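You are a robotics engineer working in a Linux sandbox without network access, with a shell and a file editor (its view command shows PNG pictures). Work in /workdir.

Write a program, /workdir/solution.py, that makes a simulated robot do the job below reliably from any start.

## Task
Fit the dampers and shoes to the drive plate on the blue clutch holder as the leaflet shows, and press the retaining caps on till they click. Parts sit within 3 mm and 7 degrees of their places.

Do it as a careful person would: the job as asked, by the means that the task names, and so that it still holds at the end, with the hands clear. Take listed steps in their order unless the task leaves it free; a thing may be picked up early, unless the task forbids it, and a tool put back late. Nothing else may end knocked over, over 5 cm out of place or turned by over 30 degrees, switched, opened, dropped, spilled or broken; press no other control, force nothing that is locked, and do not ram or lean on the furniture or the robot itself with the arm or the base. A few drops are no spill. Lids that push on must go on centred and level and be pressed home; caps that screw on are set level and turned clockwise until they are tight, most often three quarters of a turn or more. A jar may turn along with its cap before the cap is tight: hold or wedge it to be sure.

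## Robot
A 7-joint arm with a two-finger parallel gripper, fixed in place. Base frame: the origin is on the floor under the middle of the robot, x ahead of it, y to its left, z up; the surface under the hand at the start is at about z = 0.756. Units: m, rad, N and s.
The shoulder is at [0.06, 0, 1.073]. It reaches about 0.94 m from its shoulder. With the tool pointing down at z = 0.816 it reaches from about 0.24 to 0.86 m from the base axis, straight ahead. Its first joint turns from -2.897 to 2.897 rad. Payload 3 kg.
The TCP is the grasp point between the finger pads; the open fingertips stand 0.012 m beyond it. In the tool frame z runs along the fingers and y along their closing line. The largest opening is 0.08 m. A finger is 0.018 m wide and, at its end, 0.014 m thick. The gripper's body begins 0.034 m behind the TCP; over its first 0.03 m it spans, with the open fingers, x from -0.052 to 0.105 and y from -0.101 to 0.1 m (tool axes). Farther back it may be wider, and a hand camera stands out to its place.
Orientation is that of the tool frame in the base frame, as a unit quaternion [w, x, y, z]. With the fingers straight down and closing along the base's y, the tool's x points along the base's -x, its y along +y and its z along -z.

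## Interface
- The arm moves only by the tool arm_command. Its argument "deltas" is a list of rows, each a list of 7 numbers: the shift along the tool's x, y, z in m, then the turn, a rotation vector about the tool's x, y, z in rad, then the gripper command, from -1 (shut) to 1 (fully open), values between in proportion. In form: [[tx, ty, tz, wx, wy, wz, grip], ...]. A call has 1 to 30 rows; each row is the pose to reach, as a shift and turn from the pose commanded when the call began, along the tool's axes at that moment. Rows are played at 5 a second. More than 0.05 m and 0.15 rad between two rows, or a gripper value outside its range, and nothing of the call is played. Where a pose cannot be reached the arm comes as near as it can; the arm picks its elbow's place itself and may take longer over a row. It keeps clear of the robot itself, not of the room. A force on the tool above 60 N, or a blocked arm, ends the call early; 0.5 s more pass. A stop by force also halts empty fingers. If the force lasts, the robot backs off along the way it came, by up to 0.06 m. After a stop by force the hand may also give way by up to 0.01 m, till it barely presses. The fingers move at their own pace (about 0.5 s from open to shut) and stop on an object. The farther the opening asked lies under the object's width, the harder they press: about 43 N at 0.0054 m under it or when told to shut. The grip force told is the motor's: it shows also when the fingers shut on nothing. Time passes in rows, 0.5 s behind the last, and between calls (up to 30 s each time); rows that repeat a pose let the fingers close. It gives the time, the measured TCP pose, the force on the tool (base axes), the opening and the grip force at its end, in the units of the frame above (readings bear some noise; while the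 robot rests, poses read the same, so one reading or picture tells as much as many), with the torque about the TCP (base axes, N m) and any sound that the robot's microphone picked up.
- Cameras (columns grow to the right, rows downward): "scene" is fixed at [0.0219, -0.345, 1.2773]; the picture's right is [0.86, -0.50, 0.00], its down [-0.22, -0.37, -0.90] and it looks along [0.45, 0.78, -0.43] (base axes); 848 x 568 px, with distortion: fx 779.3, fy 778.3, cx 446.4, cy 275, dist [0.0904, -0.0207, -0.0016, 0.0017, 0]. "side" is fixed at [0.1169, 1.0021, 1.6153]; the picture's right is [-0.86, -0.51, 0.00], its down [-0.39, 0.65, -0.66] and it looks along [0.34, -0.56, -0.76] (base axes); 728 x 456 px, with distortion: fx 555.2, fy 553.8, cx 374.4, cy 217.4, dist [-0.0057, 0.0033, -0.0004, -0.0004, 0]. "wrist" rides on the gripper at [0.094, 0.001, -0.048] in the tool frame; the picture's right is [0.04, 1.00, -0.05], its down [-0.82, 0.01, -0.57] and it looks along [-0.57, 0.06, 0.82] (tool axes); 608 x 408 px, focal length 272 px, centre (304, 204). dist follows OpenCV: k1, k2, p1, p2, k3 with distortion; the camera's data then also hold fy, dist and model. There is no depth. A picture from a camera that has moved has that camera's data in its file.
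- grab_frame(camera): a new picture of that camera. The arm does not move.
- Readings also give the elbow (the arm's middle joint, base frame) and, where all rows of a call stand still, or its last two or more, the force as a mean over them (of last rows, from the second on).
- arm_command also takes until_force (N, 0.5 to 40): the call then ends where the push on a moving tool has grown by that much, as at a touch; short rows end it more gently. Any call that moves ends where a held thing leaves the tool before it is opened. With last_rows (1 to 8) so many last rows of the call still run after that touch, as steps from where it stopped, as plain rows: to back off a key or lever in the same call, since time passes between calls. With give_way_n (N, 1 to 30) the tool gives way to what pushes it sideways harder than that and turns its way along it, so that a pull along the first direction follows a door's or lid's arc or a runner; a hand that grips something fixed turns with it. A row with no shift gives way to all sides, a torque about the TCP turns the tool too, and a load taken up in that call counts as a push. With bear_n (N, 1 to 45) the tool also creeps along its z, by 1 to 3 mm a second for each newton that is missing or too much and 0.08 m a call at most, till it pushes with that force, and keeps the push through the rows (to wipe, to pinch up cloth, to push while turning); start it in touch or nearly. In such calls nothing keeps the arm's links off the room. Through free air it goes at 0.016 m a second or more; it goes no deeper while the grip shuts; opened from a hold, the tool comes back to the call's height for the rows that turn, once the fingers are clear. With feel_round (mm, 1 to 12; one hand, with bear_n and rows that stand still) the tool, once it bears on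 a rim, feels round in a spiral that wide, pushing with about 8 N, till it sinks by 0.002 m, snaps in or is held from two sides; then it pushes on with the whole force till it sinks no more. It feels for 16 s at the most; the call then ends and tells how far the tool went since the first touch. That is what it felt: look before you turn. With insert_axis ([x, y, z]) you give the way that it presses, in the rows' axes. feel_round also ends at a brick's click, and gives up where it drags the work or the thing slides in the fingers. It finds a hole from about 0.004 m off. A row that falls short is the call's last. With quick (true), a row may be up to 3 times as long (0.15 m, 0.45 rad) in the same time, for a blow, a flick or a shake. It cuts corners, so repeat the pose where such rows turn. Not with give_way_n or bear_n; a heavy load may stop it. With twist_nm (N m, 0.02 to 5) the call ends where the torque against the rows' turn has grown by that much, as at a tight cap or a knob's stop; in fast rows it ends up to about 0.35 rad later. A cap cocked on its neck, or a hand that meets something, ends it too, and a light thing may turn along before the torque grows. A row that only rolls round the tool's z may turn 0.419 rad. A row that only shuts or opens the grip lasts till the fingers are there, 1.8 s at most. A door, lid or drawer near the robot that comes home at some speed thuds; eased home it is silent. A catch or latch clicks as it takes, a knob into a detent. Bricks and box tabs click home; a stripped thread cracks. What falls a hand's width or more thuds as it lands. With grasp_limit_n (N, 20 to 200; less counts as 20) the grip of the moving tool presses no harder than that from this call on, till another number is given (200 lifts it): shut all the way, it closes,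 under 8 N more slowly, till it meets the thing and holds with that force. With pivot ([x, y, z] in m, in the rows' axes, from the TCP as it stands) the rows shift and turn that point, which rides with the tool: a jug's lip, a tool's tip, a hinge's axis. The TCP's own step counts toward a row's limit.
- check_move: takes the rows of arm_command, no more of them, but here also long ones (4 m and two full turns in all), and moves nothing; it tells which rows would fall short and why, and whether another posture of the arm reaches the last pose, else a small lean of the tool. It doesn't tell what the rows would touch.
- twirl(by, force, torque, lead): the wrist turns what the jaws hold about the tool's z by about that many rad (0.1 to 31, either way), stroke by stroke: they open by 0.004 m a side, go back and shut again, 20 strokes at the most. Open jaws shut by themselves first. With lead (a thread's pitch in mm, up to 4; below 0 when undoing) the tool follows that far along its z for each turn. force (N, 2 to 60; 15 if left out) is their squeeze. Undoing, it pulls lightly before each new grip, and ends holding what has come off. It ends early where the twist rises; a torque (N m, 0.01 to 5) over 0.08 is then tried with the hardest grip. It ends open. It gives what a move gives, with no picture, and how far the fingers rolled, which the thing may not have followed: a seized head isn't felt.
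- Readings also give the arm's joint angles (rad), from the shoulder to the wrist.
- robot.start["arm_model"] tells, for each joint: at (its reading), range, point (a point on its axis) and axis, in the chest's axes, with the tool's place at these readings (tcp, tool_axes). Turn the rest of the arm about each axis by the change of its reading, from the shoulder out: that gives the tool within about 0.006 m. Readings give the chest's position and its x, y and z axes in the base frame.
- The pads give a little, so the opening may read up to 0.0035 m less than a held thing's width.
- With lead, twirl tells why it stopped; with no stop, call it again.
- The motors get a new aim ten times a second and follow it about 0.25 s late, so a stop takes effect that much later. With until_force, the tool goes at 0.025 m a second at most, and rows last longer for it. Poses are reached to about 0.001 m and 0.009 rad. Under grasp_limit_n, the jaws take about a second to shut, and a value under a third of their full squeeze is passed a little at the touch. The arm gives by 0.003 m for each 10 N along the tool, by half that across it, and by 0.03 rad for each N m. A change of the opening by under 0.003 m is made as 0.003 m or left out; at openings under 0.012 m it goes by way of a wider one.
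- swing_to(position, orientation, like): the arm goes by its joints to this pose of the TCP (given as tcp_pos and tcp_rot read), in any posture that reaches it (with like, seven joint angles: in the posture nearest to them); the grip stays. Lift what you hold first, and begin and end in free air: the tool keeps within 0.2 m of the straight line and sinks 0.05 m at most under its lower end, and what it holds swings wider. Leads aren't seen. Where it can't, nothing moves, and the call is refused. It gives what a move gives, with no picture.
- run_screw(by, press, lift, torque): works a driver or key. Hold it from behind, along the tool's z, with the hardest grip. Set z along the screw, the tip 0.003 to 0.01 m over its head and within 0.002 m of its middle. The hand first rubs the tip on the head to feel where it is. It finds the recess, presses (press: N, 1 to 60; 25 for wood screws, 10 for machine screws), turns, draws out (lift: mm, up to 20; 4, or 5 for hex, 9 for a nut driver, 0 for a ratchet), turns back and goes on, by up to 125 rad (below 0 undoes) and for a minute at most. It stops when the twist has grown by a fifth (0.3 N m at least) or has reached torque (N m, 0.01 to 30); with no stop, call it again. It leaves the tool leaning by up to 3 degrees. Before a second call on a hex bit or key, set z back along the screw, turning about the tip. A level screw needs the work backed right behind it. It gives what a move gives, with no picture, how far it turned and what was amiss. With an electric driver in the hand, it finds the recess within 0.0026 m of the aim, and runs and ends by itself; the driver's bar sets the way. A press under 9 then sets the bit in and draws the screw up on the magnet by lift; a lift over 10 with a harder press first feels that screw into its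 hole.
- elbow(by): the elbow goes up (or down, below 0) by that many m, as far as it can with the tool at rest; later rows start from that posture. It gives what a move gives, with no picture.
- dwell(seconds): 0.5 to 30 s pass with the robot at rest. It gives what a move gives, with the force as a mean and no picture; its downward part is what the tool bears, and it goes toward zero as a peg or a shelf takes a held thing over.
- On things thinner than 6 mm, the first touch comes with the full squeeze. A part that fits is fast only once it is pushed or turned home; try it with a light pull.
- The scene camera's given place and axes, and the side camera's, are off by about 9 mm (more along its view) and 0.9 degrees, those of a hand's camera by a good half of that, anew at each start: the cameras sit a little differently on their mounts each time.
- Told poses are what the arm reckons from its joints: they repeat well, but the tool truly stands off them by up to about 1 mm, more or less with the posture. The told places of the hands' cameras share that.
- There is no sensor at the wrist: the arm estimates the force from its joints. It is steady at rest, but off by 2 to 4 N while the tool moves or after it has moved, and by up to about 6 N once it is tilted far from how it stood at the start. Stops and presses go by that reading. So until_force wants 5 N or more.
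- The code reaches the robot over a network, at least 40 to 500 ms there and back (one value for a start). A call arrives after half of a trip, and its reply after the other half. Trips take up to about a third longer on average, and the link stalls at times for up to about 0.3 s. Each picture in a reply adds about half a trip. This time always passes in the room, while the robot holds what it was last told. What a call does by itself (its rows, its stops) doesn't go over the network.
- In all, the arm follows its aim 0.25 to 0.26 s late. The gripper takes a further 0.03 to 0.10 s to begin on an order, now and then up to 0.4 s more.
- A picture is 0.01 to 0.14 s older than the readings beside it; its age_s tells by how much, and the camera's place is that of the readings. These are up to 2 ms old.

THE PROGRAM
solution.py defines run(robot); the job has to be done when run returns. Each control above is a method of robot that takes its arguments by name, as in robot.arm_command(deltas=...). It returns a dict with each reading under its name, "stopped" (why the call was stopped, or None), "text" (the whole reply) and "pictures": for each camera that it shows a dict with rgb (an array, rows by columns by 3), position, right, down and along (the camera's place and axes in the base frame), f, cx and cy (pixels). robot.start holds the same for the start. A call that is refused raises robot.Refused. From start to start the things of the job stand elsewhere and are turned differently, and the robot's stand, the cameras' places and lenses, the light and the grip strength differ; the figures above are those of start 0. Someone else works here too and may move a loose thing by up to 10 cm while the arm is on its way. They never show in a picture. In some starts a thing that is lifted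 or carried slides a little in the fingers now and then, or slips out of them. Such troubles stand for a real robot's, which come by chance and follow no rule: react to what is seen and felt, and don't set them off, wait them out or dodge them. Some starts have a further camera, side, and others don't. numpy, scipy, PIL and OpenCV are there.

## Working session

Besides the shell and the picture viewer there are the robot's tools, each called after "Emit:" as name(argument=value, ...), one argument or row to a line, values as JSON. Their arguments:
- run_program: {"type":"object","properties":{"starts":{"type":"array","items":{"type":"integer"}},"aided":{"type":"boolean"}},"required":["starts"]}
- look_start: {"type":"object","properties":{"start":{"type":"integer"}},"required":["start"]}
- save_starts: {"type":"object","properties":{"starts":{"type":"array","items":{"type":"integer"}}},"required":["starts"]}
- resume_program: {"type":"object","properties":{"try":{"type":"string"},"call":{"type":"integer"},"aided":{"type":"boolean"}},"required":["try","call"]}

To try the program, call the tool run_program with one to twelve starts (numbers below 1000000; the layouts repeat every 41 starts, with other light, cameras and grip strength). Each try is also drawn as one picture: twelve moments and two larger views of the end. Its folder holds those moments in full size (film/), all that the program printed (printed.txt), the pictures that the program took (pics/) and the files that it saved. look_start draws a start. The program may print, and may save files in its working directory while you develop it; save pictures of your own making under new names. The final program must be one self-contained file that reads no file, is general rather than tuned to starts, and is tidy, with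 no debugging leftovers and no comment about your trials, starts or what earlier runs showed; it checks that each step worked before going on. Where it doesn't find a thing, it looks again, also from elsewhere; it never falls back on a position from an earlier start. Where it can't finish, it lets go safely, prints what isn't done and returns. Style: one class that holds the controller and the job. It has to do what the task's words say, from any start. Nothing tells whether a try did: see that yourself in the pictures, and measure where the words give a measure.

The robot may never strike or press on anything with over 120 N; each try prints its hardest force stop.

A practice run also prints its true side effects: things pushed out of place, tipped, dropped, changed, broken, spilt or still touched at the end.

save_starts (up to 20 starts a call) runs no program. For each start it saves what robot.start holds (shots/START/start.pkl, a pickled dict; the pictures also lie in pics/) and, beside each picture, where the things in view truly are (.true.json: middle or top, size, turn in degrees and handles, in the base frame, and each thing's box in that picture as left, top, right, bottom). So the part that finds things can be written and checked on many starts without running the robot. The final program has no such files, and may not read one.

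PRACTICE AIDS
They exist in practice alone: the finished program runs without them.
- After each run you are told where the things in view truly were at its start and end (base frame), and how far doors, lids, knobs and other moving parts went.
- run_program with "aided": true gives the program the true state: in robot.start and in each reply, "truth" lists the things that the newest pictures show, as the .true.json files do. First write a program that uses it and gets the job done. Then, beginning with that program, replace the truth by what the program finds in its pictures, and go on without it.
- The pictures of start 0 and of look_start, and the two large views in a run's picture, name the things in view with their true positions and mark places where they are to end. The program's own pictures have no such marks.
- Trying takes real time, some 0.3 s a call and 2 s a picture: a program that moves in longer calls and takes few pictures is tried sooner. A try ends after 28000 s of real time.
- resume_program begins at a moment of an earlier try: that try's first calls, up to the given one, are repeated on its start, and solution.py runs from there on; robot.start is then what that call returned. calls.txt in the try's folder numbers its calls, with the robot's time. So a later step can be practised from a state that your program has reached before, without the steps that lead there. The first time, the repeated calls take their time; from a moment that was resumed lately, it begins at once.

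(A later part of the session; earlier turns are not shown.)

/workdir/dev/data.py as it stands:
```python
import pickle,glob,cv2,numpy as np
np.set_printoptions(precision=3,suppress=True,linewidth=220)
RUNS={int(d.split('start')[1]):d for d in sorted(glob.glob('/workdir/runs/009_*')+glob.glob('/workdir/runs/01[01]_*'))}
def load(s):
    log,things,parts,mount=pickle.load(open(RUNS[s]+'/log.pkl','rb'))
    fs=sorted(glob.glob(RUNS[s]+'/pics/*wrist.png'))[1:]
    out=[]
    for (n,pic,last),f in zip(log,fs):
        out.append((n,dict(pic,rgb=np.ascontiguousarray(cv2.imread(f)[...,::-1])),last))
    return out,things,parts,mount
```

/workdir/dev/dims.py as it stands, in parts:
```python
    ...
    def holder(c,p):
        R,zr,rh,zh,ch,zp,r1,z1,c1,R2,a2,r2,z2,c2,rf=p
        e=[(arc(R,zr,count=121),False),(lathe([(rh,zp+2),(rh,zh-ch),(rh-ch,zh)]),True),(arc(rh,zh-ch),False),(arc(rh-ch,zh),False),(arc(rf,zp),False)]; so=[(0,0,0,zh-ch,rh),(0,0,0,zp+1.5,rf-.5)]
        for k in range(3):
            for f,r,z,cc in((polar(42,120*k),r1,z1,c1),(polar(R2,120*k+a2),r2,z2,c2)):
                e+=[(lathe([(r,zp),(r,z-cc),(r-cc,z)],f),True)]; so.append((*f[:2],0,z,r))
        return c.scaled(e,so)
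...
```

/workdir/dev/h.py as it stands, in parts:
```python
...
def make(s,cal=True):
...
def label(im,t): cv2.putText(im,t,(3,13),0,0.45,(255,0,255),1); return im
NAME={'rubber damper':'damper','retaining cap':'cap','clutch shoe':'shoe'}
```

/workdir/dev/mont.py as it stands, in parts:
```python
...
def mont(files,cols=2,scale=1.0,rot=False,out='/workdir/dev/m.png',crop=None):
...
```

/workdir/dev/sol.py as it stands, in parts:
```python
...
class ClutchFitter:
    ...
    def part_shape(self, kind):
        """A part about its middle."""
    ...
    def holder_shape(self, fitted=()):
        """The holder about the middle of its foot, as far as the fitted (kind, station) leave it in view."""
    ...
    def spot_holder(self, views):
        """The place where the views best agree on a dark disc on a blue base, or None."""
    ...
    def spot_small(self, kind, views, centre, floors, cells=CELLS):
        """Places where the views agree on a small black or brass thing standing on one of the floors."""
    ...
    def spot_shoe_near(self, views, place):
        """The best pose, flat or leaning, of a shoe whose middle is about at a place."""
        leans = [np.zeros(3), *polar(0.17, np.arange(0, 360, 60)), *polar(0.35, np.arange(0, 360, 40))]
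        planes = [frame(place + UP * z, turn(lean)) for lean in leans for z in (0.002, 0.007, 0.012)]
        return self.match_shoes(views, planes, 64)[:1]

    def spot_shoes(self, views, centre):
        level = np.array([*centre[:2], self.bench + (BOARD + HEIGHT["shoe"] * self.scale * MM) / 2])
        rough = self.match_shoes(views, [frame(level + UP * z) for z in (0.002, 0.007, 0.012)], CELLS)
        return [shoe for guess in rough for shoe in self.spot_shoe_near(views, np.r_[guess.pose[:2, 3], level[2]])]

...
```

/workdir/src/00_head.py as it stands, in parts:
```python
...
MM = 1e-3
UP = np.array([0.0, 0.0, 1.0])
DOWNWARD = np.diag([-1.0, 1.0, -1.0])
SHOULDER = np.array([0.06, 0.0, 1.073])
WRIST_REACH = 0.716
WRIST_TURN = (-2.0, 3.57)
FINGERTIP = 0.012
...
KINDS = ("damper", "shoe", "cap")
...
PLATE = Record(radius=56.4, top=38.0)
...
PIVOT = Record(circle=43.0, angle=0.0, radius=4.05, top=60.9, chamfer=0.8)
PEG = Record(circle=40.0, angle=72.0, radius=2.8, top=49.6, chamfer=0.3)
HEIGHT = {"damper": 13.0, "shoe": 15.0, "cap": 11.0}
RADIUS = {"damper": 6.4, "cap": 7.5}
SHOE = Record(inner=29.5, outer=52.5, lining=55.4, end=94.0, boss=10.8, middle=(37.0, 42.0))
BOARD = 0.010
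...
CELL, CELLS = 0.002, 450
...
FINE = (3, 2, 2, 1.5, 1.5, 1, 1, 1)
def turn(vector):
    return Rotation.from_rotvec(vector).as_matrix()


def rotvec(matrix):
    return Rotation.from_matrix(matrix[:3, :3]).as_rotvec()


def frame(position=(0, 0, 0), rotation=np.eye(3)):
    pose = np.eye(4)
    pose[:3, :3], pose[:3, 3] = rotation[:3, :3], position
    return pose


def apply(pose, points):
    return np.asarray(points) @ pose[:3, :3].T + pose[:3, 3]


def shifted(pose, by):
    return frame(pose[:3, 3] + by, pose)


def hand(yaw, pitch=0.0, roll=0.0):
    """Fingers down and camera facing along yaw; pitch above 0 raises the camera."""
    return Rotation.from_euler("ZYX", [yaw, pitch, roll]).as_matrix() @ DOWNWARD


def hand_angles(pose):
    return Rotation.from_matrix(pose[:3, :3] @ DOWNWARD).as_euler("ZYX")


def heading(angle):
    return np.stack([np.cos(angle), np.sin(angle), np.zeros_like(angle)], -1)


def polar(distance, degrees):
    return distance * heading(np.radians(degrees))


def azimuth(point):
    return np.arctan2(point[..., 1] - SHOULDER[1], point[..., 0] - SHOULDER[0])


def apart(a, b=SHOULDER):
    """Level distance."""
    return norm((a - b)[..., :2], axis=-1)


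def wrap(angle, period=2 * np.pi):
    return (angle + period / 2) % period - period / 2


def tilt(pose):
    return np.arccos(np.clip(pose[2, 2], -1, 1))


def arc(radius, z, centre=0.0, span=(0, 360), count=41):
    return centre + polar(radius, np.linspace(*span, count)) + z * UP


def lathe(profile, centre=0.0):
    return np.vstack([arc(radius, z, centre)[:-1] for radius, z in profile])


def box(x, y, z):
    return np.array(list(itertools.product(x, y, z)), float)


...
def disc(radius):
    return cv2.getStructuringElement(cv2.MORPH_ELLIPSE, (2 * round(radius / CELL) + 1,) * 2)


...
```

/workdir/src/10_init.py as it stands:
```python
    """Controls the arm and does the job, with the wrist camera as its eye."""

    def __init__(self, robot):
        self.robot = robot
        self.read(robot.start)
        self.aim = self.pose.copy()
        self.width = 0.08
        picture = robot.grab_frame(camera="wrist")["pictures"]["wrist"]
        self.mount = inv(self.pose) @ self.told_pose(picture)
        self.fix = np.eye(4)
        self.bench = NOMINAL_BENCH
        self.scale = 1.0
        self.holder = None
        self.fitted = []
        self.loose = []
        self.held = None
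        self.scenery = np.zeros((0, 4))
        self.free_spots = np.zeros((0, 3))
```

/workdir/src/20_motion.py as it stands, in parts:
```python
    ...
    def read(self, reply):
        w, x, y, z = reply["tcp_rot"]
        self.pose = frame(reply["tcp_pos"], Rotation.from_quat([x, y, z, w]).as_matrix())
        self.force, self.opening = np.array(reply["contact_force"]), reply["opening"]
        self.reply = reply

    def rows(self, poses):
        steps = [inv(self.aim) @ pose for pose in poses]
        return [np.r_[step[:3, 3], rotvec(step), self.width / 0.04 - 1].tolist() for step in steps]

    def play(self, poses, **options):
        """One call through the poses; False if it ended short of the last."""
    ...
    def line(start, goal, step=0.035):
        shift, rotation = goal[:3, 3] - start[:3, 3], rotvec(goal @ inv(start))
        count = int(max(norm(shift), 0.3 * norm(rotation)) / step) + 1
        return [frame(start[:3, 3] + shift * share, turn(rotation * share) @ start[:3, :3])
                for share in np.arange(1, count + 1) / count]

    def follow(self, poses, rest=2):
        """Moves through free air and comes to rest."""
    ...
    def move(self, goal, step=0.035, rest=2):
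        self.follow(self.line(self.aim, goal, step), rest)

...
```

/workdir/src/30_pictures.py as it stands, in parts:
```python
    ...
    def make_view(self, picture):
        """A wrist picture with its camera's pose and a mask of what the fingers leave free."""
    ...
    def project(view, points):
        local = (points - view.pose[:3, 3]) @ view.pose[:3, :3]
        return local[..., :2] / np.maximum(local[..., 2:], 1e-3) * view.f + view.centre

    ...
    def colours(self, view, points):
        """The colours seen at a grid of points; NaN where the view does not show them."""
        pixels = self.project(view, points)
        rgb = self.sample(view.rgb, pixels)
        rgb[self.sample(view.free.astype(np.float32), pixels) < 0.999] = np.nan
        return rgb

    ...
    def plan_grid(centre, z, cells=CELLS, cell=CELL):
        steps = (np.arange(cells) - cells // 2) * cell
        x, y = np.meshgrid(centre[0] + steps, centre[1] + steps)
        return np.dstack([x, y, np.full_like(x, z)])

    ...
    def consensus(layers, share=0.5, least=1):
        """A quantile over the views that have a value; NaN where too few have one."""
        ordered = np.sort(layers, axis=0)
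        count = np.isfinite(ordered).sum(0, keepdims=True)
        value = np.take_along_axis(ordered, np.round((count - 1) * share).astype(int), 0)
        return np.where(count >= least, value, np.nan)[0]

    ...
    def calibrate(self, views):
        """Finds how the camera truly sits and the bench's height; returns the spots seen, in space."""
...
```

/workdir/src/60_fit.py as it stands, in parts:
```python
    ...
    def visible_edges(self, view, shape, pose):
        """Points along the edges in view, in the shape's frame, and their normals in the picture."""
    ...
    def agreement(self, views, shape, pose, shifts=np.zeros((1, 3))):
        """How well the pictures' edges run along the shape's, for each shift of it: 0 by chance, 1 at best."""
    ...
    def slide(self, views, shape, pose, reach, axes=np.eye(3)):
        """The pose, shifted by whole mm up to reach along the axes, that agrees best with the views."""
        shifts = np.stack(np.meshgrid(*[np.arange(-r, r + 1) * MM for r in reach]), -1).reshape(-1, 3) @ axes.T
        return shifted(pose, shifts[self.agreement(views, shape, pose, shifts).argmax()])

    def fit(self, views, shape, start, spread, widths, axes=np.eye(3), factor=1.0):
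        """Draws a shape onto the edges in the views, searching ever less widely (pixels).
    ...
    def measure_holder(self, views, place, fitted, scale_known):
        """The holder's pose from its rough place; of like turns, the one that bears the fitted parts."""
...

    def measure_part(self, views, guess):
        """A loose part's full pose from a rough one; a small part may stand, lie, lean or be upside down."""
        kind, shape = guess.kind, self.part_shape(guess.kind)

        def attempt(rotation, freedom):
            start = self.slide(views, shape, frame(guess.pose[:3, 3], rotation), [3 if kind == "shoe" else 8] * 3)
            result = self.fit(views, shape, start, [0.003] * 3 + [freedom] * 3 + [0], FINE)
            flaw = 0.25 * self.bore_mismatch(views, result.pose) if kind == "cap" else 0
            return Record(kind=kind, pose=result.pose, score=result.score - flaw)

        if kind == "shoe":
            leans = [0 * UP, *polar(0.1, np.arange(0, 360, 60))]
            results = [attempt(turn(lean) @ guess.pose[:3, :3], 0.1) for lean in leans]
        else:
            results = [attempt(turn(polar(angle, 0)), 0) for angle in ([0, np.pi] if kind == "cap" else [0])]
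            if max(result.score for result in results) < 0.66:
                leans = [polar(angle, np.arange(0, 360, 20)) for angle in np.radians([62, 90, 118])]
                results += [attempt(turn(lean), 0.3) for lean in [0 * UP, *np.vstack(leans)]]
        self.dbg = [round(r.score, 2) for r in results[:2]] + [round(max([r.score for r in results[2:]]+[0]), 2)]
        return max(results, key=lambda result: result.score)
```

```bash
cd /workdir
cat > src/70_look.py <<'E'

    # ------------------------------------------------------------------ looking

    def snap(self):
        return self.make_view(self.robot.grab_frame(camera="wrist")["pictures"]["wrist"])

    def past_held(self, view):
        """The view without what the held part hides."""
        if self.held is None:
            return view
        points = apply(view.tool @ self.held.grip, self.surface(self.part_shape(self.held.kind)))
        hull = cv2.convexHull(np.round(self.project(view, points)).astype(np.int32))
        free = cv2.polylines(cv2.fillConvexPoly(view.free.copy(), hull, 0), [hull], True, 0, 7)
        return Record(**{**vars(view), "free": free})

    def look_from(self, pose):
        self.travel(pose)
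        return self.past_held(self.snap())

    def look_down(self, bearing, distance, pitch):
        position = SHOULDER + distance * heading(bearing)
        return self.look_from(frame([*position[:2], self.bench + 0.3], hand(bearing, pitch)))

    def look_at(self, point, bearing, distance, slant=0.6):
        """A view of a point along a bearing, slant off the vertical, as nearly as reach and room allow."""
        camera, options = self.mount @ self.fix, []
        ahead = azimuth(point)
        for swing, lean, lower, back in itertools.product((0, 0.5, 1), (0, 0.3, 0.55), (0, 0.25, 0.45), (0, 0.03, 0.07)):
            side = wrap(bearing - ahead - 0.8) + 0.8
            rotation = hand(ahead + side * (1 - swing), 0.6 - slant - lean)
            along = heading(ahead + side - swing * (side - np.clip(side, -0.55, 0.55)))
            sight = along * np.sin(slant + lower) - UP * np.cos(slant + lower)
            if sight @ rotation @ camera[:3, 2] > 0.88:
                pose = frame(point - sight * (distance + back) - rotation @ camera[:3, 3], rotation)
                options.append(Record(pose=pose, cost=swing + lean + 2 * lower + 10 * back, width=self.width))
        return self.look_from(self.choose(options, self.obstacles(room=0.004)).pose)

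    def circle_holder(self, place):
        point = np.array([*place[:2], self.bench + 0.04])
        stops = ((-1.5, 0.16, 0.5), (-0.7, 0.19, 0.25), (0, 0.18, 0.75), (0.8, 0.17, 0.6), (1.6, 0.18, 0.25), (2.4, 0.16, 0.45))
        return [self.look_at(point, azimuth(point) + side, distance, slant) for side, distance, slant in stops]

    def sweep_for_holder(self, bearing):
        """Looks down to either side of a bearing, ever farther off, till the holder shows."""
        views = []
        for distance, side in itertools.product((0.45, 0.62), (-0.35, 0, 0.35, -0.8, 0.8, -1.3)):
            views.append(self.look_down(np.clip(bearing + side, -1.0, 1.75), distance, 0))
            place = self.spot_holder(views[-3:]) if len(views) >= 3 else None
            if place is not None:
                return place, views
        raise RuntimeError("the holder is not to be seen")

    def find_holder(self, place, views=None):
        """Measures the holder from all round, and seeks it afresh if it is not at the place."""
        for _ in range(3):
            if views is None:
                place, _ = self.sweep_for_holder(azimuth(place))
                views = self.circle_holder(place)
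            seen, scale = self.spot_holder(views), self.scale
            result = self.measure_holder(views, place if seen is None else seen, self.fitted, self.holder is not None)
            self.note("holder", result.score, self.scale)
            if result.score > 0.66 - 0.1 * bool(self.fitted or self.held):
                self.holder = result.pose
                return
            views, self.scale = None, scale
        raise RuntimeError("the holder could not be measured")

    def track_holder(self, view):
        """Follows small shifts of the holder in one view; False if it is not where it was."""
        shape = self.holder_shape(self.fitted)
        start = self.slide([view], shape, self.holder, (8, 8, 0))
        result = self.fit([view], shape, start, [0.003, 0.003, 0, 0, 0, 0.05, 0], (5, 4) + FINE)
        pins = self.agreement([view], Record(edges=shape.edges[2:], solids=shape.solids), result.pose)[0]
        self.note("track", result.score, pins, (result.pose[:3, 3] - self.holder[:3, 3]) / MM, shown=(view, shape, result.pose))
        if result.score > 0.45:
            self.holder = result.pose
        return result.score > 0.45

    def survey(self, centre):
        """Two rows of views from high above the bench round a place."""
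        bearing, distance = azimuth(centre), apart(centre)
        sides = np.linspace(0.32, -0.32, 5) / distance
        views = [self.look_down(bearing + side, max(distance - 0.1, 0.38), 0.3) for side in sides]
        return views + [self.look_down(bearing - side, min(distance + 0.1, 0.76), -0.15) for side in sides]

    def plan_picture(self, views, centre, z):
        """The bench from above, as logarithms of the colours."""
        grid = self.plan_grid(centre, z)
        return np.log(self.consensus([self.colours(view, grid) for view in views]) + 10)

    def map_scenery(self, views, cloud):
        """Notes tall things, dark things and boards as obstacles, and where the bench is bare."""
        centre = self.holder[:3, 3]
        grid = self.plan_grid(centre, self.bench)
        spots = np.unique(np.round(cloud / 0.008), axis=0) * 0.008
        spots = spots[cKDTree(spots).query(spots, 6)[0][:, -1] < 0.03]
        tall = spots[(spots[:, 2] > self.bench + 0.035) & (apart(spots, centre) > 0.18)]
        ground = spots[abs(spots[:, 2] - self.bench) < 0.006]
        hull = cv2.convexHull(np.round((ground - grid[0, 0])[:, :2] / CELL).astype(np.int32))
        bench = cv2.fillConvexPoly(np.zeros(grid.shape[:2], np.uint8), hull, 1) > 0
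        foot, top = (self.plan_picture(views, centre, self.bench + z) for z in (0, BOARD))
        near = foot[bench & (apart(grid, centre) < 0.3) & np.isfinite(foot[..., 0])]
        plain = np.median(near[near[:, 2] > np.quantile(near[:, 2], 0.6)], axis=0)
        foot, top = foot - plain, top - plain

        def patches(mask, radius):
            return cv2.morphologyEx(mask.astype(np.uint8), cv2.MORPH_OPEN, disc(radius)) > 0

        wood = patches(np.all([(image @ [1, 0, -1] > 0.17) & (image[..., 0] > -0.45) for image in (foot, top)], 0), 0.009)
        rim = wood & ~(cv2.erode(wood.astype(np.uint8), disc(CELL)) > 0)
        dark = patches(foot.max(2) < -0.8, 0.018) & bench & (apart(grid, centre) > 0.12)
        sparse = (np.indices(bench.shape) % 5 == 0).all(0)
        self.scenery = np.vstack([self.with_room(tall, 0.015), self.with_room(grid[dark & sparse] + 0.045 * UP, 0.003),
                                  self.with_room(grid[rim | wood & sparse] + BOARD * UP, 0.0015)])
        bare = bench & ~wood & ~patches(~(foot.mean(2) > -0.35), 0.004)
        bare = (cv2.erode(bare.astype(np.uint8), disc(0.05)) > 0) & (cv2.erode(bench.astype(np.uint8), disc(0.065)) > 0)
        self.free_spots = grid[::10, ::10][bare[::10, ::10]]
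        self.note("map", plan=(foot + plain, grid, bench))

    def list_parts(self, views):
        """Notes the loose parts that the views agree on."""
        centre = self.holder[:3, 3]
        guesses = self.spot_shoes(views, centre)
        for kind in ("cap", "damper"):
            guesses += self.spot_small(kind, views, centre, self.bench + np.array([0, BOARD]))
        self.loose = []
        for guess in guesses:
            place = guess.pose[:3, 3]
            if apart(place, centre) < 0.055 or apart(place) > 0.95 or self.taken(place):
                continue
            nearest = sorted(views, key=lambda view: apart(view.tool[:3, 3], place))[:5]
            part = self.measure_part(nearest, guess, thorough=False)
            self.note("list", part.kind, guess.score, part.score, part.pose[:3, 3], np.degrees(tilt(part.pose)))
            if part.score > (0.62 if part.kind == "shoe" else 0.45) and not self.taken(part.pose[:3, 3]):
                self.loose.append(part)

    def taken(self, place):
        """Whether a place lies within a known loose part."""
        for part in self.loose:
            solids = self.part_shape(part.kind).solids
            if (apart(apply(part.pose, solids[:, :3] * [1, 1, 0]), place) < solids[:, 4] + 0.003).any():
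                return True
        return False

    def take_stock(self):
        """Calibrates the camera and finds the holder, the loose parts and what stands around them."""
        scene = self.robot.start["pictures"]["scene"]
        watched = scene["position"] + scene["along"] * (self.bench - scene["position"][2]) / scene["along"][2]
        place, views = self.sweep_for_holder(azimuth(watched) - 0.3)
        wide, close = self.survey(place), self.circle_holder(place)
        cloud = self.calibrate(views[-3:] + wide + close)
        self.find_holder(place, close)
        self.map_scenery(wide, cloud)
        self.list_parts(wide)

    def examine(self, guess):
        """Measures a loose part from close by; None if it is not there."""
        place, views = guess.pose[:3, 3], []
        for sides in ((-0.65, 0.65), (1.7, -1.7)):
            views += [self.look_at(place, azimuth(place) + side, 0.13) for side in sides]
            near = self.spot_shoe_near(views, place) if guess.kind == "shoe" else []
            part = self.measure_part(views, near[0] if near else guess)
            self.note("examine", part.kind, part.score, part.pose[:3, 3], np.degrees(tilt(part.pose)), shown=(views[-1], self.part_shape(part.kind), part.pose))
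            if part.score < 0.35 or part.score > 0.66 and tilt(part.pose) < 0.5:
                break
        return part if part.score > 0.55 else None
E
cat > src/80_plan.py <<'E'

    # ------------------------------------------------------------------ room and reach
    # Obstacles are points (x, y, z, the room to leave round them).

    @staticmethod
    def with_room(points, room):
        return np.c_[points, np.full(len(points), room)]

    @staticmethod
    def surface(shape):
        return np.vstack([arc(radius, z, np.array([x, y, 0]), count=13)[:-1]
                          for x, y, bottom, top, radius in shape.solids for z in (bottom, top)])

    def obstacles(self, room=0.0):
        groups = [self.scenery]
        parts = [(part.kind, part.pose) for part in self.loose]
        parts += [(kind, self.holder @ self.seat(kind, station)) for kind, station in self.fitted]
        groups += [self.with_room(apply(pose, self.surface(self.part_shape(kind))), 0.002) for kind, pose in parts]
        if self.holder is not None:
            rings = [(PLATE.radius + 2, z) for z in (8, 22, PLATE.top - 2)]
            points = np.vstack([lathe(rings) * self.scale * MM, self.surface(self.holder_shape())])
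            groups.append(self.with_room(apply(self.holder, points), 0.0025))
        return np.vstack(groups) + [0, 0, 0, room]

    @staticmethod
    def wrist(pose):
        """About where the wrist is when the elbow is up."""
        behind = pose[:3, 3] - 0.207 * pose[:3, 2]
        forearm = heading(azimuth(behind)) - 0.3 * UP
        across = forearm - pose[:3, 2] * (forearm @ pose[:3, 2])
        return behind - 0.088 * across / norm(across)

    def within_reach(self, pose):
        return norm(self.wrist(pose) - SHOULDER) < WRIST_REACH and WRIST_TURN[0] < self.station_of_arm(pose)[3] < WRIST_TURN[1]

    def hand_boxes(self, pose, width):
        """The hand, with the way its fingers close, as boxes (least corner, greatest corner) in the tool frame."""
        half, (x, y, z) = width / 2 / MM, self.mount[:3, 3] / MM
        wrist = apply(inv(pose), self.wrist(pose)) / MM
        return np.array([[(-9, -half - 14.5, -6), (9, half + 14.5, 12)],
                         [(-10, -half - 22, -14), (10, half + 22, -6)],
                         [(-11, -half - 28, -34), (11, half + 28, -14)],
                         [(-24, -102, -47), (24, 102, -34)],
                         [(-52, -104, -130), (36, 104, -47)],
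                         [(30, y - 25, -115), (x + 15, y + 25, z + 1)],
                         [(-55, -55, -290), (55, 55, -130)],
                         [wrist - 55, wrist + 55]]) * MM

    def crowding(self, pose, width, obstacles):
        """0 with twice the room asked for, 1 with just that room, 4 and more in touch."""
        boxes = self.hand_boxes(pose, width)
        local = apply(inv(pose), obstacles[:, :3])
        near = ((local > boxes[:, 0].min(0) - 0.04) & (local < boxes[:, 1].max(0) + 2 * obstacles[:, 3:])).all(1)
        local = local[near, None]
        gaps = np.maximum(boxes[:, 0] - local, local - boxes[:, 1]).max(2) / obstacles[near, 3:]
        above = (boxes * pose[2, :3]).min(1).sum(1) + pose[2, 3] - self.bench
        gaps = np.minimum(gaps.min(0, initial=2), np.r_[2, above[1:] / 0.0015])
        return ((2 - gaps) ** 2).sum()

    def choose(self, options, obstacles, limit=14):
        """The option with the least cost and crowding that the arm can get to."""
        rated = []
        for option in sorted(options, key=lambda option: option.cost):
            if len(rated) >= 12 and option.cost > rated[11][0]:
                break
            if self.within_reach(option.pose):
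                rated.append((option.cost + self.crowding(option.pose, option.width, obstacles), option))
                rated.sort(key=lambda entry: entry[0])
        for total, option in rated[:25]:
            if total < limit and self.can_travel(option.pose):
                option.total = total
                return option
        raise RuntimeError("there is no room or reach for the hand")

    @staticmethod
    def station_of_arm(pose):
        """Bearing, distance and height from the shoulder, and the hand's angles from that bearing."""
        place, (yaw, pitch, roll), middle = pose[:3, 3], hand_angles(pose), np.mean(WRIST_TURN)
        return np.array([azimuth(place), apart(place), place[2], wrap(yaw - azimuth(place) - middle) + middle, pitch, roll])

    def routes(self, goal):
        """Ways round the shoulder to a pose: direct first, then ever higher and drawn in."""
        start, end = self.station_of_arm(self.aim), self.station_of_arm(goal)
        for height, inward in ((0, 0), (0.115, 0), (0.115, 0.06), (0.16, 0.12), (0.3, 0.12)):
            vias = [np.r_[key[0], max(key[1] - inward, min(key[1], 0.36)), max(key[2], self.bench + height), key[3:]]
                    for key in (start, end)]
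            way = [self.aim]
            for a, b in zip([start, *vias], [*vias, end]):
                count = int(np.ceil(max(norm((b - a)[:3] * [a[1], 1, 1]) / 0.03, abs(b - a)[[0, 3, 4, 5]].sum() / 0.11)))
                for bearing, distance, z, yaw, pitch, roll in np.linspace(a, b, count + 1)[1:]:
                    place = [*(SHOULDER + distance * heading(bearing))[:2], z]
                    pose = frame(place, hand(bearing + yaw, pitch, roll))
                    excess = max(0, norm(self.wrist(pose) - SHOULDER) - WRIST_REACH)
                    way += self.line(way[-1], shifted(pose, -excess * heading(bearing)), 0.04)
            yield way[1:] + self.line(way[-1], goal)

    def route(self, goal):
        obstacles, rated = self.obstacles(room=0.003), []
        if self.held is not None:
            obstacles = np.vstack([obstacles, obstacles + [0, 0, 0.012, 0]])
        for way in self.routes(goal):
            crowding = [self.crowding(pose, self.width, obstacles) for pose in [self.aim, *way]]
            excess = max(crowding) - max(crowding[0], crowding[-1])
            places = np.array([pose[:3, 3] for pose in way])
            midway = np.minimum(apart(places, self.aim[:3, 3]), apart(places, goal[:3, 3])) > 0.04
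            if (places[midway, 2] > self.bench + 0.11).all():
                if excess < 0.2:
                    return way
                rated.append((excess, way))
        return min(rated, key=lambda entry: entry[0])[1]

    def can_travel(self, goal):
        way = self.route(goal)
        text = self.robot.check_move(deltas=self.rows(way[::-(len(way) // 28 + 1)][::-1]))["text"]
        self.note("check", text=text)
        return "short" not in text and "not" not in text

    def travel(self, goal):
        self.follow(self.route(goal))

    # ------------------------------------------------------------------ grasps

    def small_grasps(self, part):
        """Grasps across a damper or cap; one that is not upright is taken so that pitching the hand stands it up."""
        axis, centre = part.pose[:3, 2], part.pose[:3, 3]
        foot = apply(part.pose, self.part_shape(part.kind).edges[0][0])[:, 2].min()
        level = abs(axis[2]) > 0.95
        yaws = np.radians(np.arange(0, 360, 7.5)) if level else np.arctan2(axis[1], axis[0]) + np.array([0, np.pi])
        for yaw, degrees in itertools.product(yaws, (0, -15, -23, -29, 15, 30, 42, 50)):
            pitch = np.radians(degrees)
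            rotation = hand(yaw, pitch)
            left = abs(self.righting_pitch(part.kind, rotation.T @ axis)[1])
            if degrees:
                rise = centre[2] - foot - 0.0015
                x = max(0.009 - rise / 2 / abs(np.sin(pitch)), 0)
                holds = [(-np.sign(pitch) * x, FINGERTIP - (rise - (0.009 - x) * abs(np.sin(pitch))) / np.cos(pitch))]
            else:
                holds = [(x, FINGERTIP + 0.0025 - centre[2] + foot) for x in (0, -0.0055, 0.0055)]
            for (x, z), gap in itertools.product(holds, (0.009, 0.005)):
                ready = level and left < 0.1 and x == 0 and degrees == 0
                cost = 3 * (not ready) + 8 * max(left - 1.55 * (left > 1.5), 0.15) - 1.2 + 0.3 * (gap < 0.009)
                yield Record(pose=frame(centre - rotation @ [x, 0, z], rotation), ready=ready, away=UP, gap=gap,
                             width=2 * RADIUS[part.kind] * self.scale * MM + gap,
                             cost=cost + 0.15 * abs(wrap(yaw - azimuth(centre))) + 0.3 * abs(pitch))

    @staticmethod
    def righting_pitch(kind, axis):
        """The hand's pitch that best stands up an axis held in it, and the lean that is left."""
        needed = wrap(np.arctan2(axis[0], -axis[2]) - 0.18, np.pi if kind == "damper" else 2 * np.pi) + 0.18
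        pitch = np.clip(needed, -0.5, 0.87)
        return pitch, needed - pitch

    def shoe_grasps(self, part):
        """Shallow grasps across a shoe's arc, which let the inner finger pass the hub."""
        size = self.scale * MM
        inner, outer = np.sqrt((SHOE.inner * size) ** 2 - 0.009 ** 2), SHOE.lining * size
        top = HEIGHT["shoe"] / 2 * size * UP - polar(*SHOE.middle) * size
        seats = [self.holder @ self.seat("shoe", station) for station in self.open_stations("shoe")]
        pitches = np.radians([0, 10, -10, 20, -20, 30, -30, 40, 48])
        for angle, flipped, pitch, roll in itertools.product((42, 26, 34, 50, 60, 70), (0, 1), pitches, (0, 0.12, -0.12)):
            rotation = hand(np.radians(angle + 90 + 180 * flipped), pitch, roll)
            tips = top + polar((inner + outer) / 2, angle) - 0.0065 * UP
            hold = frame(tips - FINGERTIP * rotation[:, 2], rotation)
            ready = abs(pitch) < 0.4 and any(self.within_reach(seat @ hold) for seat in seats)
            cost = ((angle - 42) / 30) ** 2 + 0.7 * flipped + 2 * abs(pitch) + 10 * abs(roll) + 2 * (not ready)
            yield Record(pose=part.pose @ hold, ready=ready, away=part.pose[:3, 2], gap=0.012,
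                         width=outer - inner + 0.012, cost=cost)
E
cat > src/90_job.py <<'E'

    # ------------------------------------------------------------------ handling parts

    def open_stations(self, kind):
        return [station for station in range(3) if (kind, station) not in self.fitted]

    def next_part(self, kind):
        """Takes a loose part off the list and measures it; surveys the bench anew if the list fails."""
        for surveyed in (False, True):
            if surveyed:
                self.list_parts(self.survey(self.holder[:3, 3]))
            for guess in sorted((part for part in self.loose if part.kind == kind), key=lambda part: -part.score):
                try:
                    part = self.examine(guess)
                finally:
                    self.loose = [other for other in self.loose if other is not guess]
                if part is not None:
                    return part
        raise RuntimeError(f"no loose {kind} is to be seen")

    def pick(self, part):
        shape, obstacles = self.part_shape(part.kind), self.obstacles()
        foot = apply(part.pose, self.surface(shape))[:, 2].min()
        options = self.shoe_grasps(part) if part.kind == "shoe" else self.small_grasps(part)
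        grasp = self.choose(options, obstacles[obstacles[:, 2] > foot + 0.004])
        self.note("grasp", grasp.cost, grasp.total, np.degrees(self.station_of_arm(grasp.pose)[3:]), grasp.ready)
        self.width = grasp.width
        self.travel(shifted(grasp.pose, 0.03 * grasp.away))
        view = self.snap()
        seen = self.fit([view], shape, part.pose, [0.002, 0.002, 0, 0, 0, 0, 0], FINE)
        self.note("hover", seen.score, (seen.pose[:3, 3] - part.pose[:3, 3]) / MM, shown=(view, shape, seen.pose))
        if seen.score < 0.4:
            raise RuntimeError(f"the {part.kind} is no longer where it was")
        grip = inv(grasp.pose) @ part.pose
        goal = (seen.pose @ inv(grip))[:3, 3]
        for short in (0.005, 0):
            if not self.lower(goal + short * grasp.away - self.pose[:3, 3], 7):
                if (self.pose[:3, 3] - goal) @ grasp.away > 0.003:
                    self.remember_block(part)
                    raise RuntimeError(f"something is in the way to the {part.kind}")
                self.move(shifted(self.aim, 0.001 * UP))
                break
        self.grip(0, 20 if part.kind == "damper" else 200)
        self.note("grip", self.opening / MM, (grasp.width - grasp.gap) / MM, (self.pose[:3, 3] - goal) / MM)
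        if abs(self.opening - (grasp.width - grasp.gap)) > 0.0045:
            self.grip(grasp.width)
            self.loose.append(part)
            raise RuntimeError(f"the fingers missed the {part.kind}")
        self.held = Record(kind=part.kind, grip=inv(self.pose) @ seen.pose, ready=grasp.ready, opening=self.opening)
        self.move(shifted(self.aim, 0.012 * grasp.away), 0.004, 0)
        self.move(shifted(self.aim, 0.025 * UP), 0.012)

    def remember_block(self, part):
        tips = box([0], (-self.width / 2 - 0.007, self.width / 2 + 0.007), [FINGERTIP])
        self.scenery = np.vstack([self.scenery, self.with_room(apply(self.pose, tips), 0.003)])
        self.loose.append(part)

    def holding(self):
        if self.held is not None and self.opening < self.held.opening - 0.005:
            self.held = None
        return self.held is not None

    def measure_held(self, view):
        """Finds how the part sits between the fingers; one that sits badly is no longer ready to be fitted."""
        if not self.holding():
            raise RuntimeError("the part slipped out of the fingers")
        held, axes = self.held, view.tool[:3, :3]
        shape = self.part_shape(held.kind)
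        if held.kind == "shoe":
            starts = [self.slide([view], shape, view.tool @ frame(rotation=turn([0, pitch, 0])) @ held.grip, (4, 1, 4), axes)
                      for pitch in (-0.2, -0.1, 0, 0.1, 0.2)] + [view.tool @ held.grip]
            spread = [0.002, 0.002, 0.002, 0.05, 0.05, 0.05, 0]
        else:
            starts = [self.slide([view], shape, view.tool @ frame(held.grip[2, 3] * UP, DOWNWARD), (0, 0, 6), axes)]
            spread = [0.00005, 0.0005, 0.002, 0, 0, 0, 0]
        result = max((self.fit([view], shape, start, spread, FINE) for start in starts), key=lambda result: result.score)
        self.note("held", result.score, (inv(view.tool) @ result.pose)[:3, 3] / MM, held.grip[:3, 3] / MM, np.degrees(rotvec(inv(view.tool) @ result.pose @ inv(held.grip))) * (held.kind == "shoe"), shown=(view, shape, result.pose))
        if result.score > 0.35:
            held.grip = inv(view.tool) @ result.pose
        else:
            held.ready = False

    def release(self, by):
        """Opens the fingers a little and draws them up past the part."""
        self.held = None
        self.grip(self.opening + by)
        self.move(shifted(self.aim, 0.02 * UP), 0.004, 0)

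    def set_down(self):
        """Puts the held part on bare bench, as upright as the hand's pitch allows, to take it anew."""
        held, options = self.held, []
        points = apply(held.grip, self.surface(self.part_shape(held.kind)))
        lowest = np.vstack([points, box((-0.009, 0.009), [0], [FINGERTIP])])
        best = self.righting_pitch(held.kind, held.grip[:3, 2])[0]
        for spot, side, eased in itertools.product(self.free_spots, np.arange(-1.8, 3.5, 0.45), (0, 0.1)):
            rotation = hand(azimuth(spot) + side, best - np.clip(best, -eased, eased))
            place = spot - rotation @ held.grip[:3, 3]
            place[2] = self.bench - (lowest @ rotation[2]).min() + 0.001
            cost = 2 * apart(spot, self.pose[:3, 3]) + 20 * max(abs(apart(spot) - 0.57) - 0.13, 0) + 0.2 * abs(side)
            if apart(spot, self.holder[:3, 3]) > 0.14:
                options.append(Record(pose=frame(place, rotation), cost=cost + 20 * eased, width=self.opening + 0.03))
        chosen = self.choose(options, self.obstacles(room=0.003))
        self.note("set down", chosen.cost, chosen.total, chosen.pose[:3, 3], np.degrees(self.station_of_arm(chosen.pose)[3:]))
        self.travel(shifted(chosen.pose, 0.035 * UP))
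        if not self.lower(-0.035 * UP, 6):
            self.move(shifted(self.aim, 0.001 * UP))
        place = apply(self.pose, held.grip[:3, 3])
        self.loose.append(Record(kind=held.kind, pose=frame([*place[:2], self.bench + 0.007], self.pose @ held.grip), score=1))
        self.release(0.007)

    def plan_fitting(self):
        """The open station and the tool's pose at which the held part is seated there."""
        held, options = self.held, []
        solids = self.holder_shape(self.fitted).solids
        for station in self.open_stations(held.kind):
            seat = self.seat(held.kind, station)
            others = solids[apart(solids[:, :3], seat[:3, 3]) > 0.012]
            for spin in [0] if held.kind == "shoe" else np.radians(np.arange(0, 360, 15)):
                local = seat @ frame(rotation=turn(spin * UP)) @ inv(held.grip)
                hidden = self.hidden(arc(0.005, 0, seat[:3, 3]), apply(local, self.mount[:3, 3]), others).mean()
                pose = self.holder @ local
                options.append(Record(pose=shifted(pose, 0.03 * UP * (held.kind == "shoe")), station=station,
                                      seat=local @ held.grip, width=self.opening + 0.008,
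                                      cost=0.3 * abs(self.station_of_arm(pose)[3]) + hidden * (held.kind != "shoe")))
        obstacles = self.obstacles()
        return self.choose(options, obstacles[obstacles[:, 2] > (self.holder @ seat)[2, 3]])

    def fit_held(self):
        """Carries the held part to the holder and slides it down its pin."""
        kind = self.held.kind
        self.measure_held(self.snap())
        plan = self.plan_fitting()
        pin = PEG if kind == "damper" else PIVOT
        stroke = (pin.top + HEIGHT[kind] / 2) * self.scale * MM - plan.seat[2, 3]

        def goal(height):
            seat = self.holder @ plan.seat
            return shifted(seat @ inv(self.held.grip), height * UP)

        def sight():
            view = self.snap()
            self.measure_held(view)
            if not self.track_holder(self.past_held(view)):
                self.find_holder(self.holder[:3, 3])
                raise RuntimeError("the holder had been moved")
            if not self.held.ready:
                raise RuntimeError(f"the {kind} sits badly between the fingers")

        self.travel(goal(0.042))
        sight()
        self.move(goal(stroke + 0.006), 0.01)
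        for offset in [0 * UP, 0 * UP, *polar(0.0008, np.arange(0, 720, 144))]:
            sight()
            self.move(frame(self.aim[:3, 3], goal(0)))
            for height in (0.004, 0.0025, 0.0015):
                self.move(shifted(self.aim, goal(stroke + height)[:3, 3] + offset - self.pose[:3, 3]))
            self.note("aligned", (self.pose[:3, 3] - goal(stroke)[:3, 3]) / MM)
            for _ in range(3):
                before = self.pose[2, 3]
                free = self.lower((goal(0)[2, 3] - self.pose[2, 3]) * UP, 7, 0.002)
                self.note("lowered", free, (self.pose[:3, 3] - goal(0)[:3, 3]) / MM, stroke / MM, self.force)
                if free or before - self.pose[2, 3] < 0.0005:
                    break
            if self.pose[2, 3] < goal(stroke - 0.004)[2, 3]:
                break
            self.move(shifted(self.aim, (goal(stroke + 0.006)[2, 3] - self.aim[2, 3]) * UP), 0.004)
        else:
            self.held.ready = False
            raise RuntimeError(f"the {kind} does not go onto its pin")
        if kind == "cap":
            self.press(48, until_click=True)
        self.release(0.003 if kind == "shoe" else 0.008)
        self.fitted.append((kind, plan.station))
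        self.make_sure(kind, plan.station)

    def press(self, force, until_click=False):
        """Bears down in steps, yielding to side forces, and eases off again."""
        start, idle = self.aim, self.force
        for _ in range(int(force / 3) + 4):
            if until_click and self.clicked or self.force[2] > force:
                break
            side = (self.force - idle) * [1, 1, 0]
            if not self.play([shifted(self.aim, 0.0001 * side - 0.0016 * UP)] * 2):
                break
        self.note("pressed", self.clicked, self.force, (self.pose[:3, 3] - start[:3, 3]) / MM, (self.aim[:3, 3] - start[:3, 3]) / MM)
        self.move(frame([*start[:2, 3], self.pose[2, 3]], start), 0.004)

    def height_over_seat(self, kind, station):
        """How far a part on its pin stands above its seat; None if it is not on the pin."""
        shape, seat = self.part_shape(kind), self.seat(kind, station)
        self.width = 0.08
        for side in (0, 1.0, -1.0):
            place = apply(self.holder, seat[:3, 3] * [0.5, 0.5, 1])
            view = self.look_at(place, azimuth(place) + side, 0.135, 0.65)
            if not self.track_holder(view):
                self.find_holder(self.holder[:3, 3])
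                continue
            start = self.slide([view], shape, shifted(self.holder @ seat, 0.008 * UP), (0, 0, 9))
            result = self.fit([view], shape, start, [0.0001, 0.0001, 0.002, 0, 0, 0.01, 0], FINE)
            self.note("seated", kind, result.score, (result.pose[:3, 3] - (self.holder @ seat)[:3, 3]) / MM, shown=(view, shape, result.pose))
            if result.score > 0.4:
                return result.pose[2, 3] - (self.holder @ seat)[2, 3]
        return None

    def make_sure(self, kind, station):
        """Checks that a part is home, and pushes it down with the fingertips if it is not."""
        for _ in range(3):
            height = self.height_over_seat(kind, station)
            if height is None:
                self.fitted.remove((kind, station))
                raise RuntimeError(f"the {kind} did not stay on its pin")
            if height < 0.0015 and (self.clicked or kind != "cap"):
                return
            self.tamp(kind, station, height)

    def tamp(self, kind, station, height):
        pin = self.seat("cap" if kind == "shoe" else kind, station)[:3, 3]
        top = self.seat(kind, station)[2, 3] + HEIGHT[kind] / 2 * self.scale * MM
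        place = apply(self.holder, [*pin[:2], top + FINGERTIP])
        width = 0.012 if kind == "shoe" else 0
        options = [Record(pose=frame(place, hand(azimuth(place) + side)), cost=abs(side) / 3, width=width)
                   for side in np.arange(-1.5, 1.6, 0.25)]
        obstacles = self.obstacles()
        obstacles = obstacles[(apart(obstacles[:, :3], place) > 0.009) & (obstacles[:, 2] > place[2] - FINGERTIP + 0.001)]
        pose = self.choose(options, obstacles).pose
        self.grip(width)
        self.travel(shifted(pose, (height + 0.025) * UP))
        self.lower(-(height + 0.025) * UP, 6)
        self.press(50 if kind == "cap" else 15, until_click=kind == "cap")
        self.move(shifted(self.aim, 0.025 * UP), 0.01)

    def rise(self):
        self.move(shifted(self.aim, max(0.0, self.bench + 0.115 - self.aim[2, 3]) * UP), 0.015)

    def run(self):
        self.take_stock()
        for kind in KINDS:
            for _ in range(14):
                if not self.open_stations(kind):
                    break
                try:
                    self.clicked = False
                    if not self.holding():
                        self.pick(self.next_part(kind))
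                    if self.held.ready:
                        self.fit_held()
                    else:
                        self.set_down()
                except (RuntimeError, self.robot.Refused) as setback:
                    print(f"Trying again: {setback}.")
                    self.note("SETBACK", setback)
                    self.rise()
            if self.open_stations(kind):
                break
        self.rise()
        print("fitted", len(self.fitted))
E
python - <<'E'
p='src/20_motion.py'; s=open(p).read()
s=s.replace("        self.reply = reply\n","""        self.reply = reply
        self.clicked |= any(line.startswith("heard") and "snap" in line for line in reply["text"].splitlines())
""")
open(p,'w').write(s)
p='src/10_init.py'; s=open(p).read()
s=s.replace("        self.read(robot.start)","        self.clicked = False\n        self.read(robot.start)")
open(p,'w').write(s)
p='src/60_fit.py'; s=open(p).read()
s=s.replace("def measure_part(self, views, guess):","def measure_part(self, views, guess, thorough=True):")
s=s.replace("            if max(result.score for result in results) < 0.66:","            if thorough and max(result.score for result in results) < 0.66:")
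open(p,'w').write(s)
E
cat > dev/dbg.py <<'E'


class Dbg(ClutchFitter):
    lines = []; tiles = []; checks = set()

    def note(self, name, *values, shown=None, plan=None, text=None):
        np.set_printoptions(precision=3, suppress=True, linewidth=200)
        if text is not None:
            self.lines.append('   chk ' + text.replace('\n', ' ')[:200]) if text[:25] not in self.checks or 'short' in text else None
            self.checks.add(text[:25]); return
        f = lambda v: '%.2f' % v if isinstance(v, float) else str(np.round(v, 3 if abs(v).max() < 1 and v[-1] > .7 else 1)) if isinstance(v, np.ndarray) else str(v)
        self.lines.append('%d %s ' % (self.reply['time_s'], name) + ' '.join(map(f, values)))
        open('notes.txt', 'w').write('\n'.join(self.lines) + '\n')
        u8 = lambda rgb: np.ascontiguousarray((255 * (np.nan_to_num(rgb).clip(0, 255) / 255) ** .7).astype(np.uint8)[..., ::-1])
        if shown:
            v, shape, pose = shown; size = 200
            al = self.project(v, apply(pose, np.vstack([e for e, _ in shape.edges]))); lo, hi = al.min(0) - 12, al.max(0) + 12
            k = size / max(hi - lo); mid = (lo + hi) / 2; M = np.array([[-k, 0, size / 2 + k * mid[0]], [0, -k, size / 2 + k * mid[1]]])
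            im = cv2.warpAffine(u8(v.rgb), M, (size, size), flags=cv2.INTER_CUBIC); P, n = self.visible_edges(v, shape, pose)
            if len(P):
                for p in (self.project(v, apply(pose, P)) @ M[:, :2].T + M[:, 2])[::1 if k > 2 else 3]: cv2.circle(im, tuple(np.round(p).astype(int).tolist()), 0, (0, 0, 255), -1)
            cv2.putText(im, self.lines[-1][:24], (2, 12), 0, .42, (255, 0, 255)); self.tiles.append(im)
        if plan: self.plan = plan

    def dump(self):
        t = self.tiles + [np.zeros((200, 200, 3), np.uint8)] * (-len(self.tiles) % 9)
        if t: cv2.imwrite('tiles.png', np.vstack([np.hstack(t[i:i + 9]) for i in range(0, len(t), 9)]))
        if hasattr(self, 'plan'):
            img, grid, bench = self.plan; im = np.nan_to_num(np.exp(img) - 10).clip(0, 255).astype(np.uint8)[..., ::-1].copy(); im[~bench] //= 2
            px = lambda p: tuple(np.round((p[:2] - grid[0, 0, :2]) / CELL).astype(int).tolist())
            for p in self.scenery: cv2.circle(im, px(p), 1 if p[3] > .01 else 0, (0, 0, 255) if p[3] > .01 else (255, 0, 0) if p[3] < .002 else (0, 255, 255))
            for p in self.free_spots: cv2.circle(im, px(p), 2, (0, 160, 0))
            cv2.imwrite('plan.png', im[::-1])


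def run(robot):
    c = Dbg(robot)
    try:
        c.run()
    finally:
        c.dump()
E
cat > dev/t12.py <<'E'
from h import *
import os
exec(open('dbg.py').read())
ims=[]
for s in (list(map(int,sys.argv[1:])) or sorted(RUNS)):
    c,V,things,parts=make(s); c.__class__=Dbg; c.lines=[]; c.reply={'time_s':0}; c.scale,c.holder=pickle.load(open(f'cache/H{s}.pkl','rb')); t=time.time()
    c.map_scenery(V['survey'],c.cloud); c.list_parts(V['survey']); c.dump(); ims.append(label(cv2.imread('plan.png'),str(s))); out=f'{s} spots {len(c.free_spots)}'
    for kind in KINDS:
        T=np.array([p['centre'] for p in parts if NAME[p['name']]==kind])
        out+=f' | {kind}'+''.join(' %.2f%s'%(k.score,'' if apart(k.pose[:3,3],T).min()<(0.007 if kind=='shoe' else 0.003) else '(%.0f)'%(apart(k.pose[:3,3],T).min()*1e3)) for k in c.loose if k.kind==kind)
    print(out,'%.0fs'%(time.time()-t),flush=True)
mont(ims[:12],4,.9)
E
cd dev; python t12.py
```

```text
0 spots 110 | damper 0.84 0.81 0.83 | shoe 0.76 0.79 0.81 0.62(174) | cap 0.68 0.63 0.69 9s
1 spots 96 | damper 0.83 0.81 0.86 | shoe 0.86 0.83 0.82 | cap 0.71 0.60 0.61 8s
2 spots 109 | damper 0.88 0.87 0.82 | shoe 0.83 0.82 0.79 | cap 0.73 0.56 0.66 8s
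4 spots 165 | damper 0.73 0.74 0.82 | shoe 0.80 0.80 0.83 | cap 0.73 0.71 0.72 9s
5 spots 97 | damper 0.80 0.85 0.87 | shoe 0.82 0.79 0.80 0.64(138) 0.64(408) | cap 0.62 0.67 0.69 8s
6 spots 233 | damper 0.72 0.82 0.82 | shoe 0.83 0.78 0.73 0.63(104) | cap 0.69 0.71 0.66 7s
8 spots 162 | damper 0.84 0.77 0.76 | shoe 0.78 0.82 0.76 0.64(204) | cap 0.74 0.73 0.71 8s
9 spots 182 | damper 0.76 0.66 0.74 | shoe 0.77 0.73 0.73 | cap 0.60 0.58 0.55 7s
11 spots 186 | damper 0.72 0.76 0.79 | shoe 0.80 0.84 0.80 0.69(194) | cap 0.67 0.63 0.67 8s
12 spots 94 | damper 0.78 0.74 0.75 | shoe 0.80 0.78 0.72 | cap 0.58 0.67 0.67 7s
13 spots 150 | damper 0.78 0.80 0.74 | shoe 0.75 0.78 0.83 | cap 0.67 0.64 0.62 7s
15 spots 174 | damper 0.86 0.83 0.74 | shoe 0.79 0.79 0.79 0.68(202) | cap 0.69 0.58 0.71 8s
19 spots 186 | damper 0.78 0.83 | shoe 0.80 0.75 0.74 0.64(182) | cap 0.61 0.69 0.67 8s
20 spots 160 | damper 0.77 0.74 0.78 | shoe 0.81 0.83 0.80 0.62(123) | cap 0.56 0.64 0.73 8s
21 spots 143 | damper 0.76 0.78 0.79 | shoe 0.85 0.88 0.81 | cap 0.71 0.74 7s
22 spots 220 | damper 0.71 0.81 0.85 | shoe 0.82 0.77 0.77 | cap 0.65 0.61 8s
23 spots 120 | damper 0.71 0.83 0.81 | shoe 0.78 0.83 0.79 0.65(136) | cap 0.66 0.59 0.60 8s
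27 spots 108 | damper 0.88 0.87 0.82 | shoe 0.82 0.80 0.78 | cap 0.62 0.68 0.68 8s
28 spots 124 | damper 0.82 0.88 0.81 | shoe 0.76 0.76 0.70 | cap 0.67 0.59 0.69 7s
29 spots 105 | damper | shoe 0.82 0.73 0.72 | cap 0.71 0.71 0.67 7s
30 spots 116 | damper 0.86 0.76 0.81 | shoe 0.73 0.77 0.78 0.67(138) | cap 0.68 0.72 0.61 8s
31 spots 118 | damper 0.81 0.73 0.82 | shoe 0.79 0.74 0.77 0.69(171) | cap 0.49 0.63 0.61 8s
32 spots 171 | damper 0.77 0.83 0.85 | shoe 0.78 0.79 0.72 | cap 0.65 0.72 0.60 8s
34 spots 123 | damper 0.83 0.83 0.75 | shoe 0.79 0.79 0.70 | cap 0.69 0.61 0.65 9s
35 spots 115 | damper 0.84 0.88 | shoe 0.82 0.78 0.76 | cap 0.61 0.71 0.67 8s
36 spots 96 | damper 0.79 0.81 0.78 | shoe 0.80 0.73 0.78 | cap 0.56 0.61 0.56 7s
39 spots 121 | damper 0.73 0.84 0.87 | shoe 0.76 0.77 0.85 | cap 0.54 0.69 0.65 8s
40 spots 186 | damper 0.48 0.74 0.77 | shoe 0.74 0.79 0.78 | cap 0.62 0.71 0.70 7s
```

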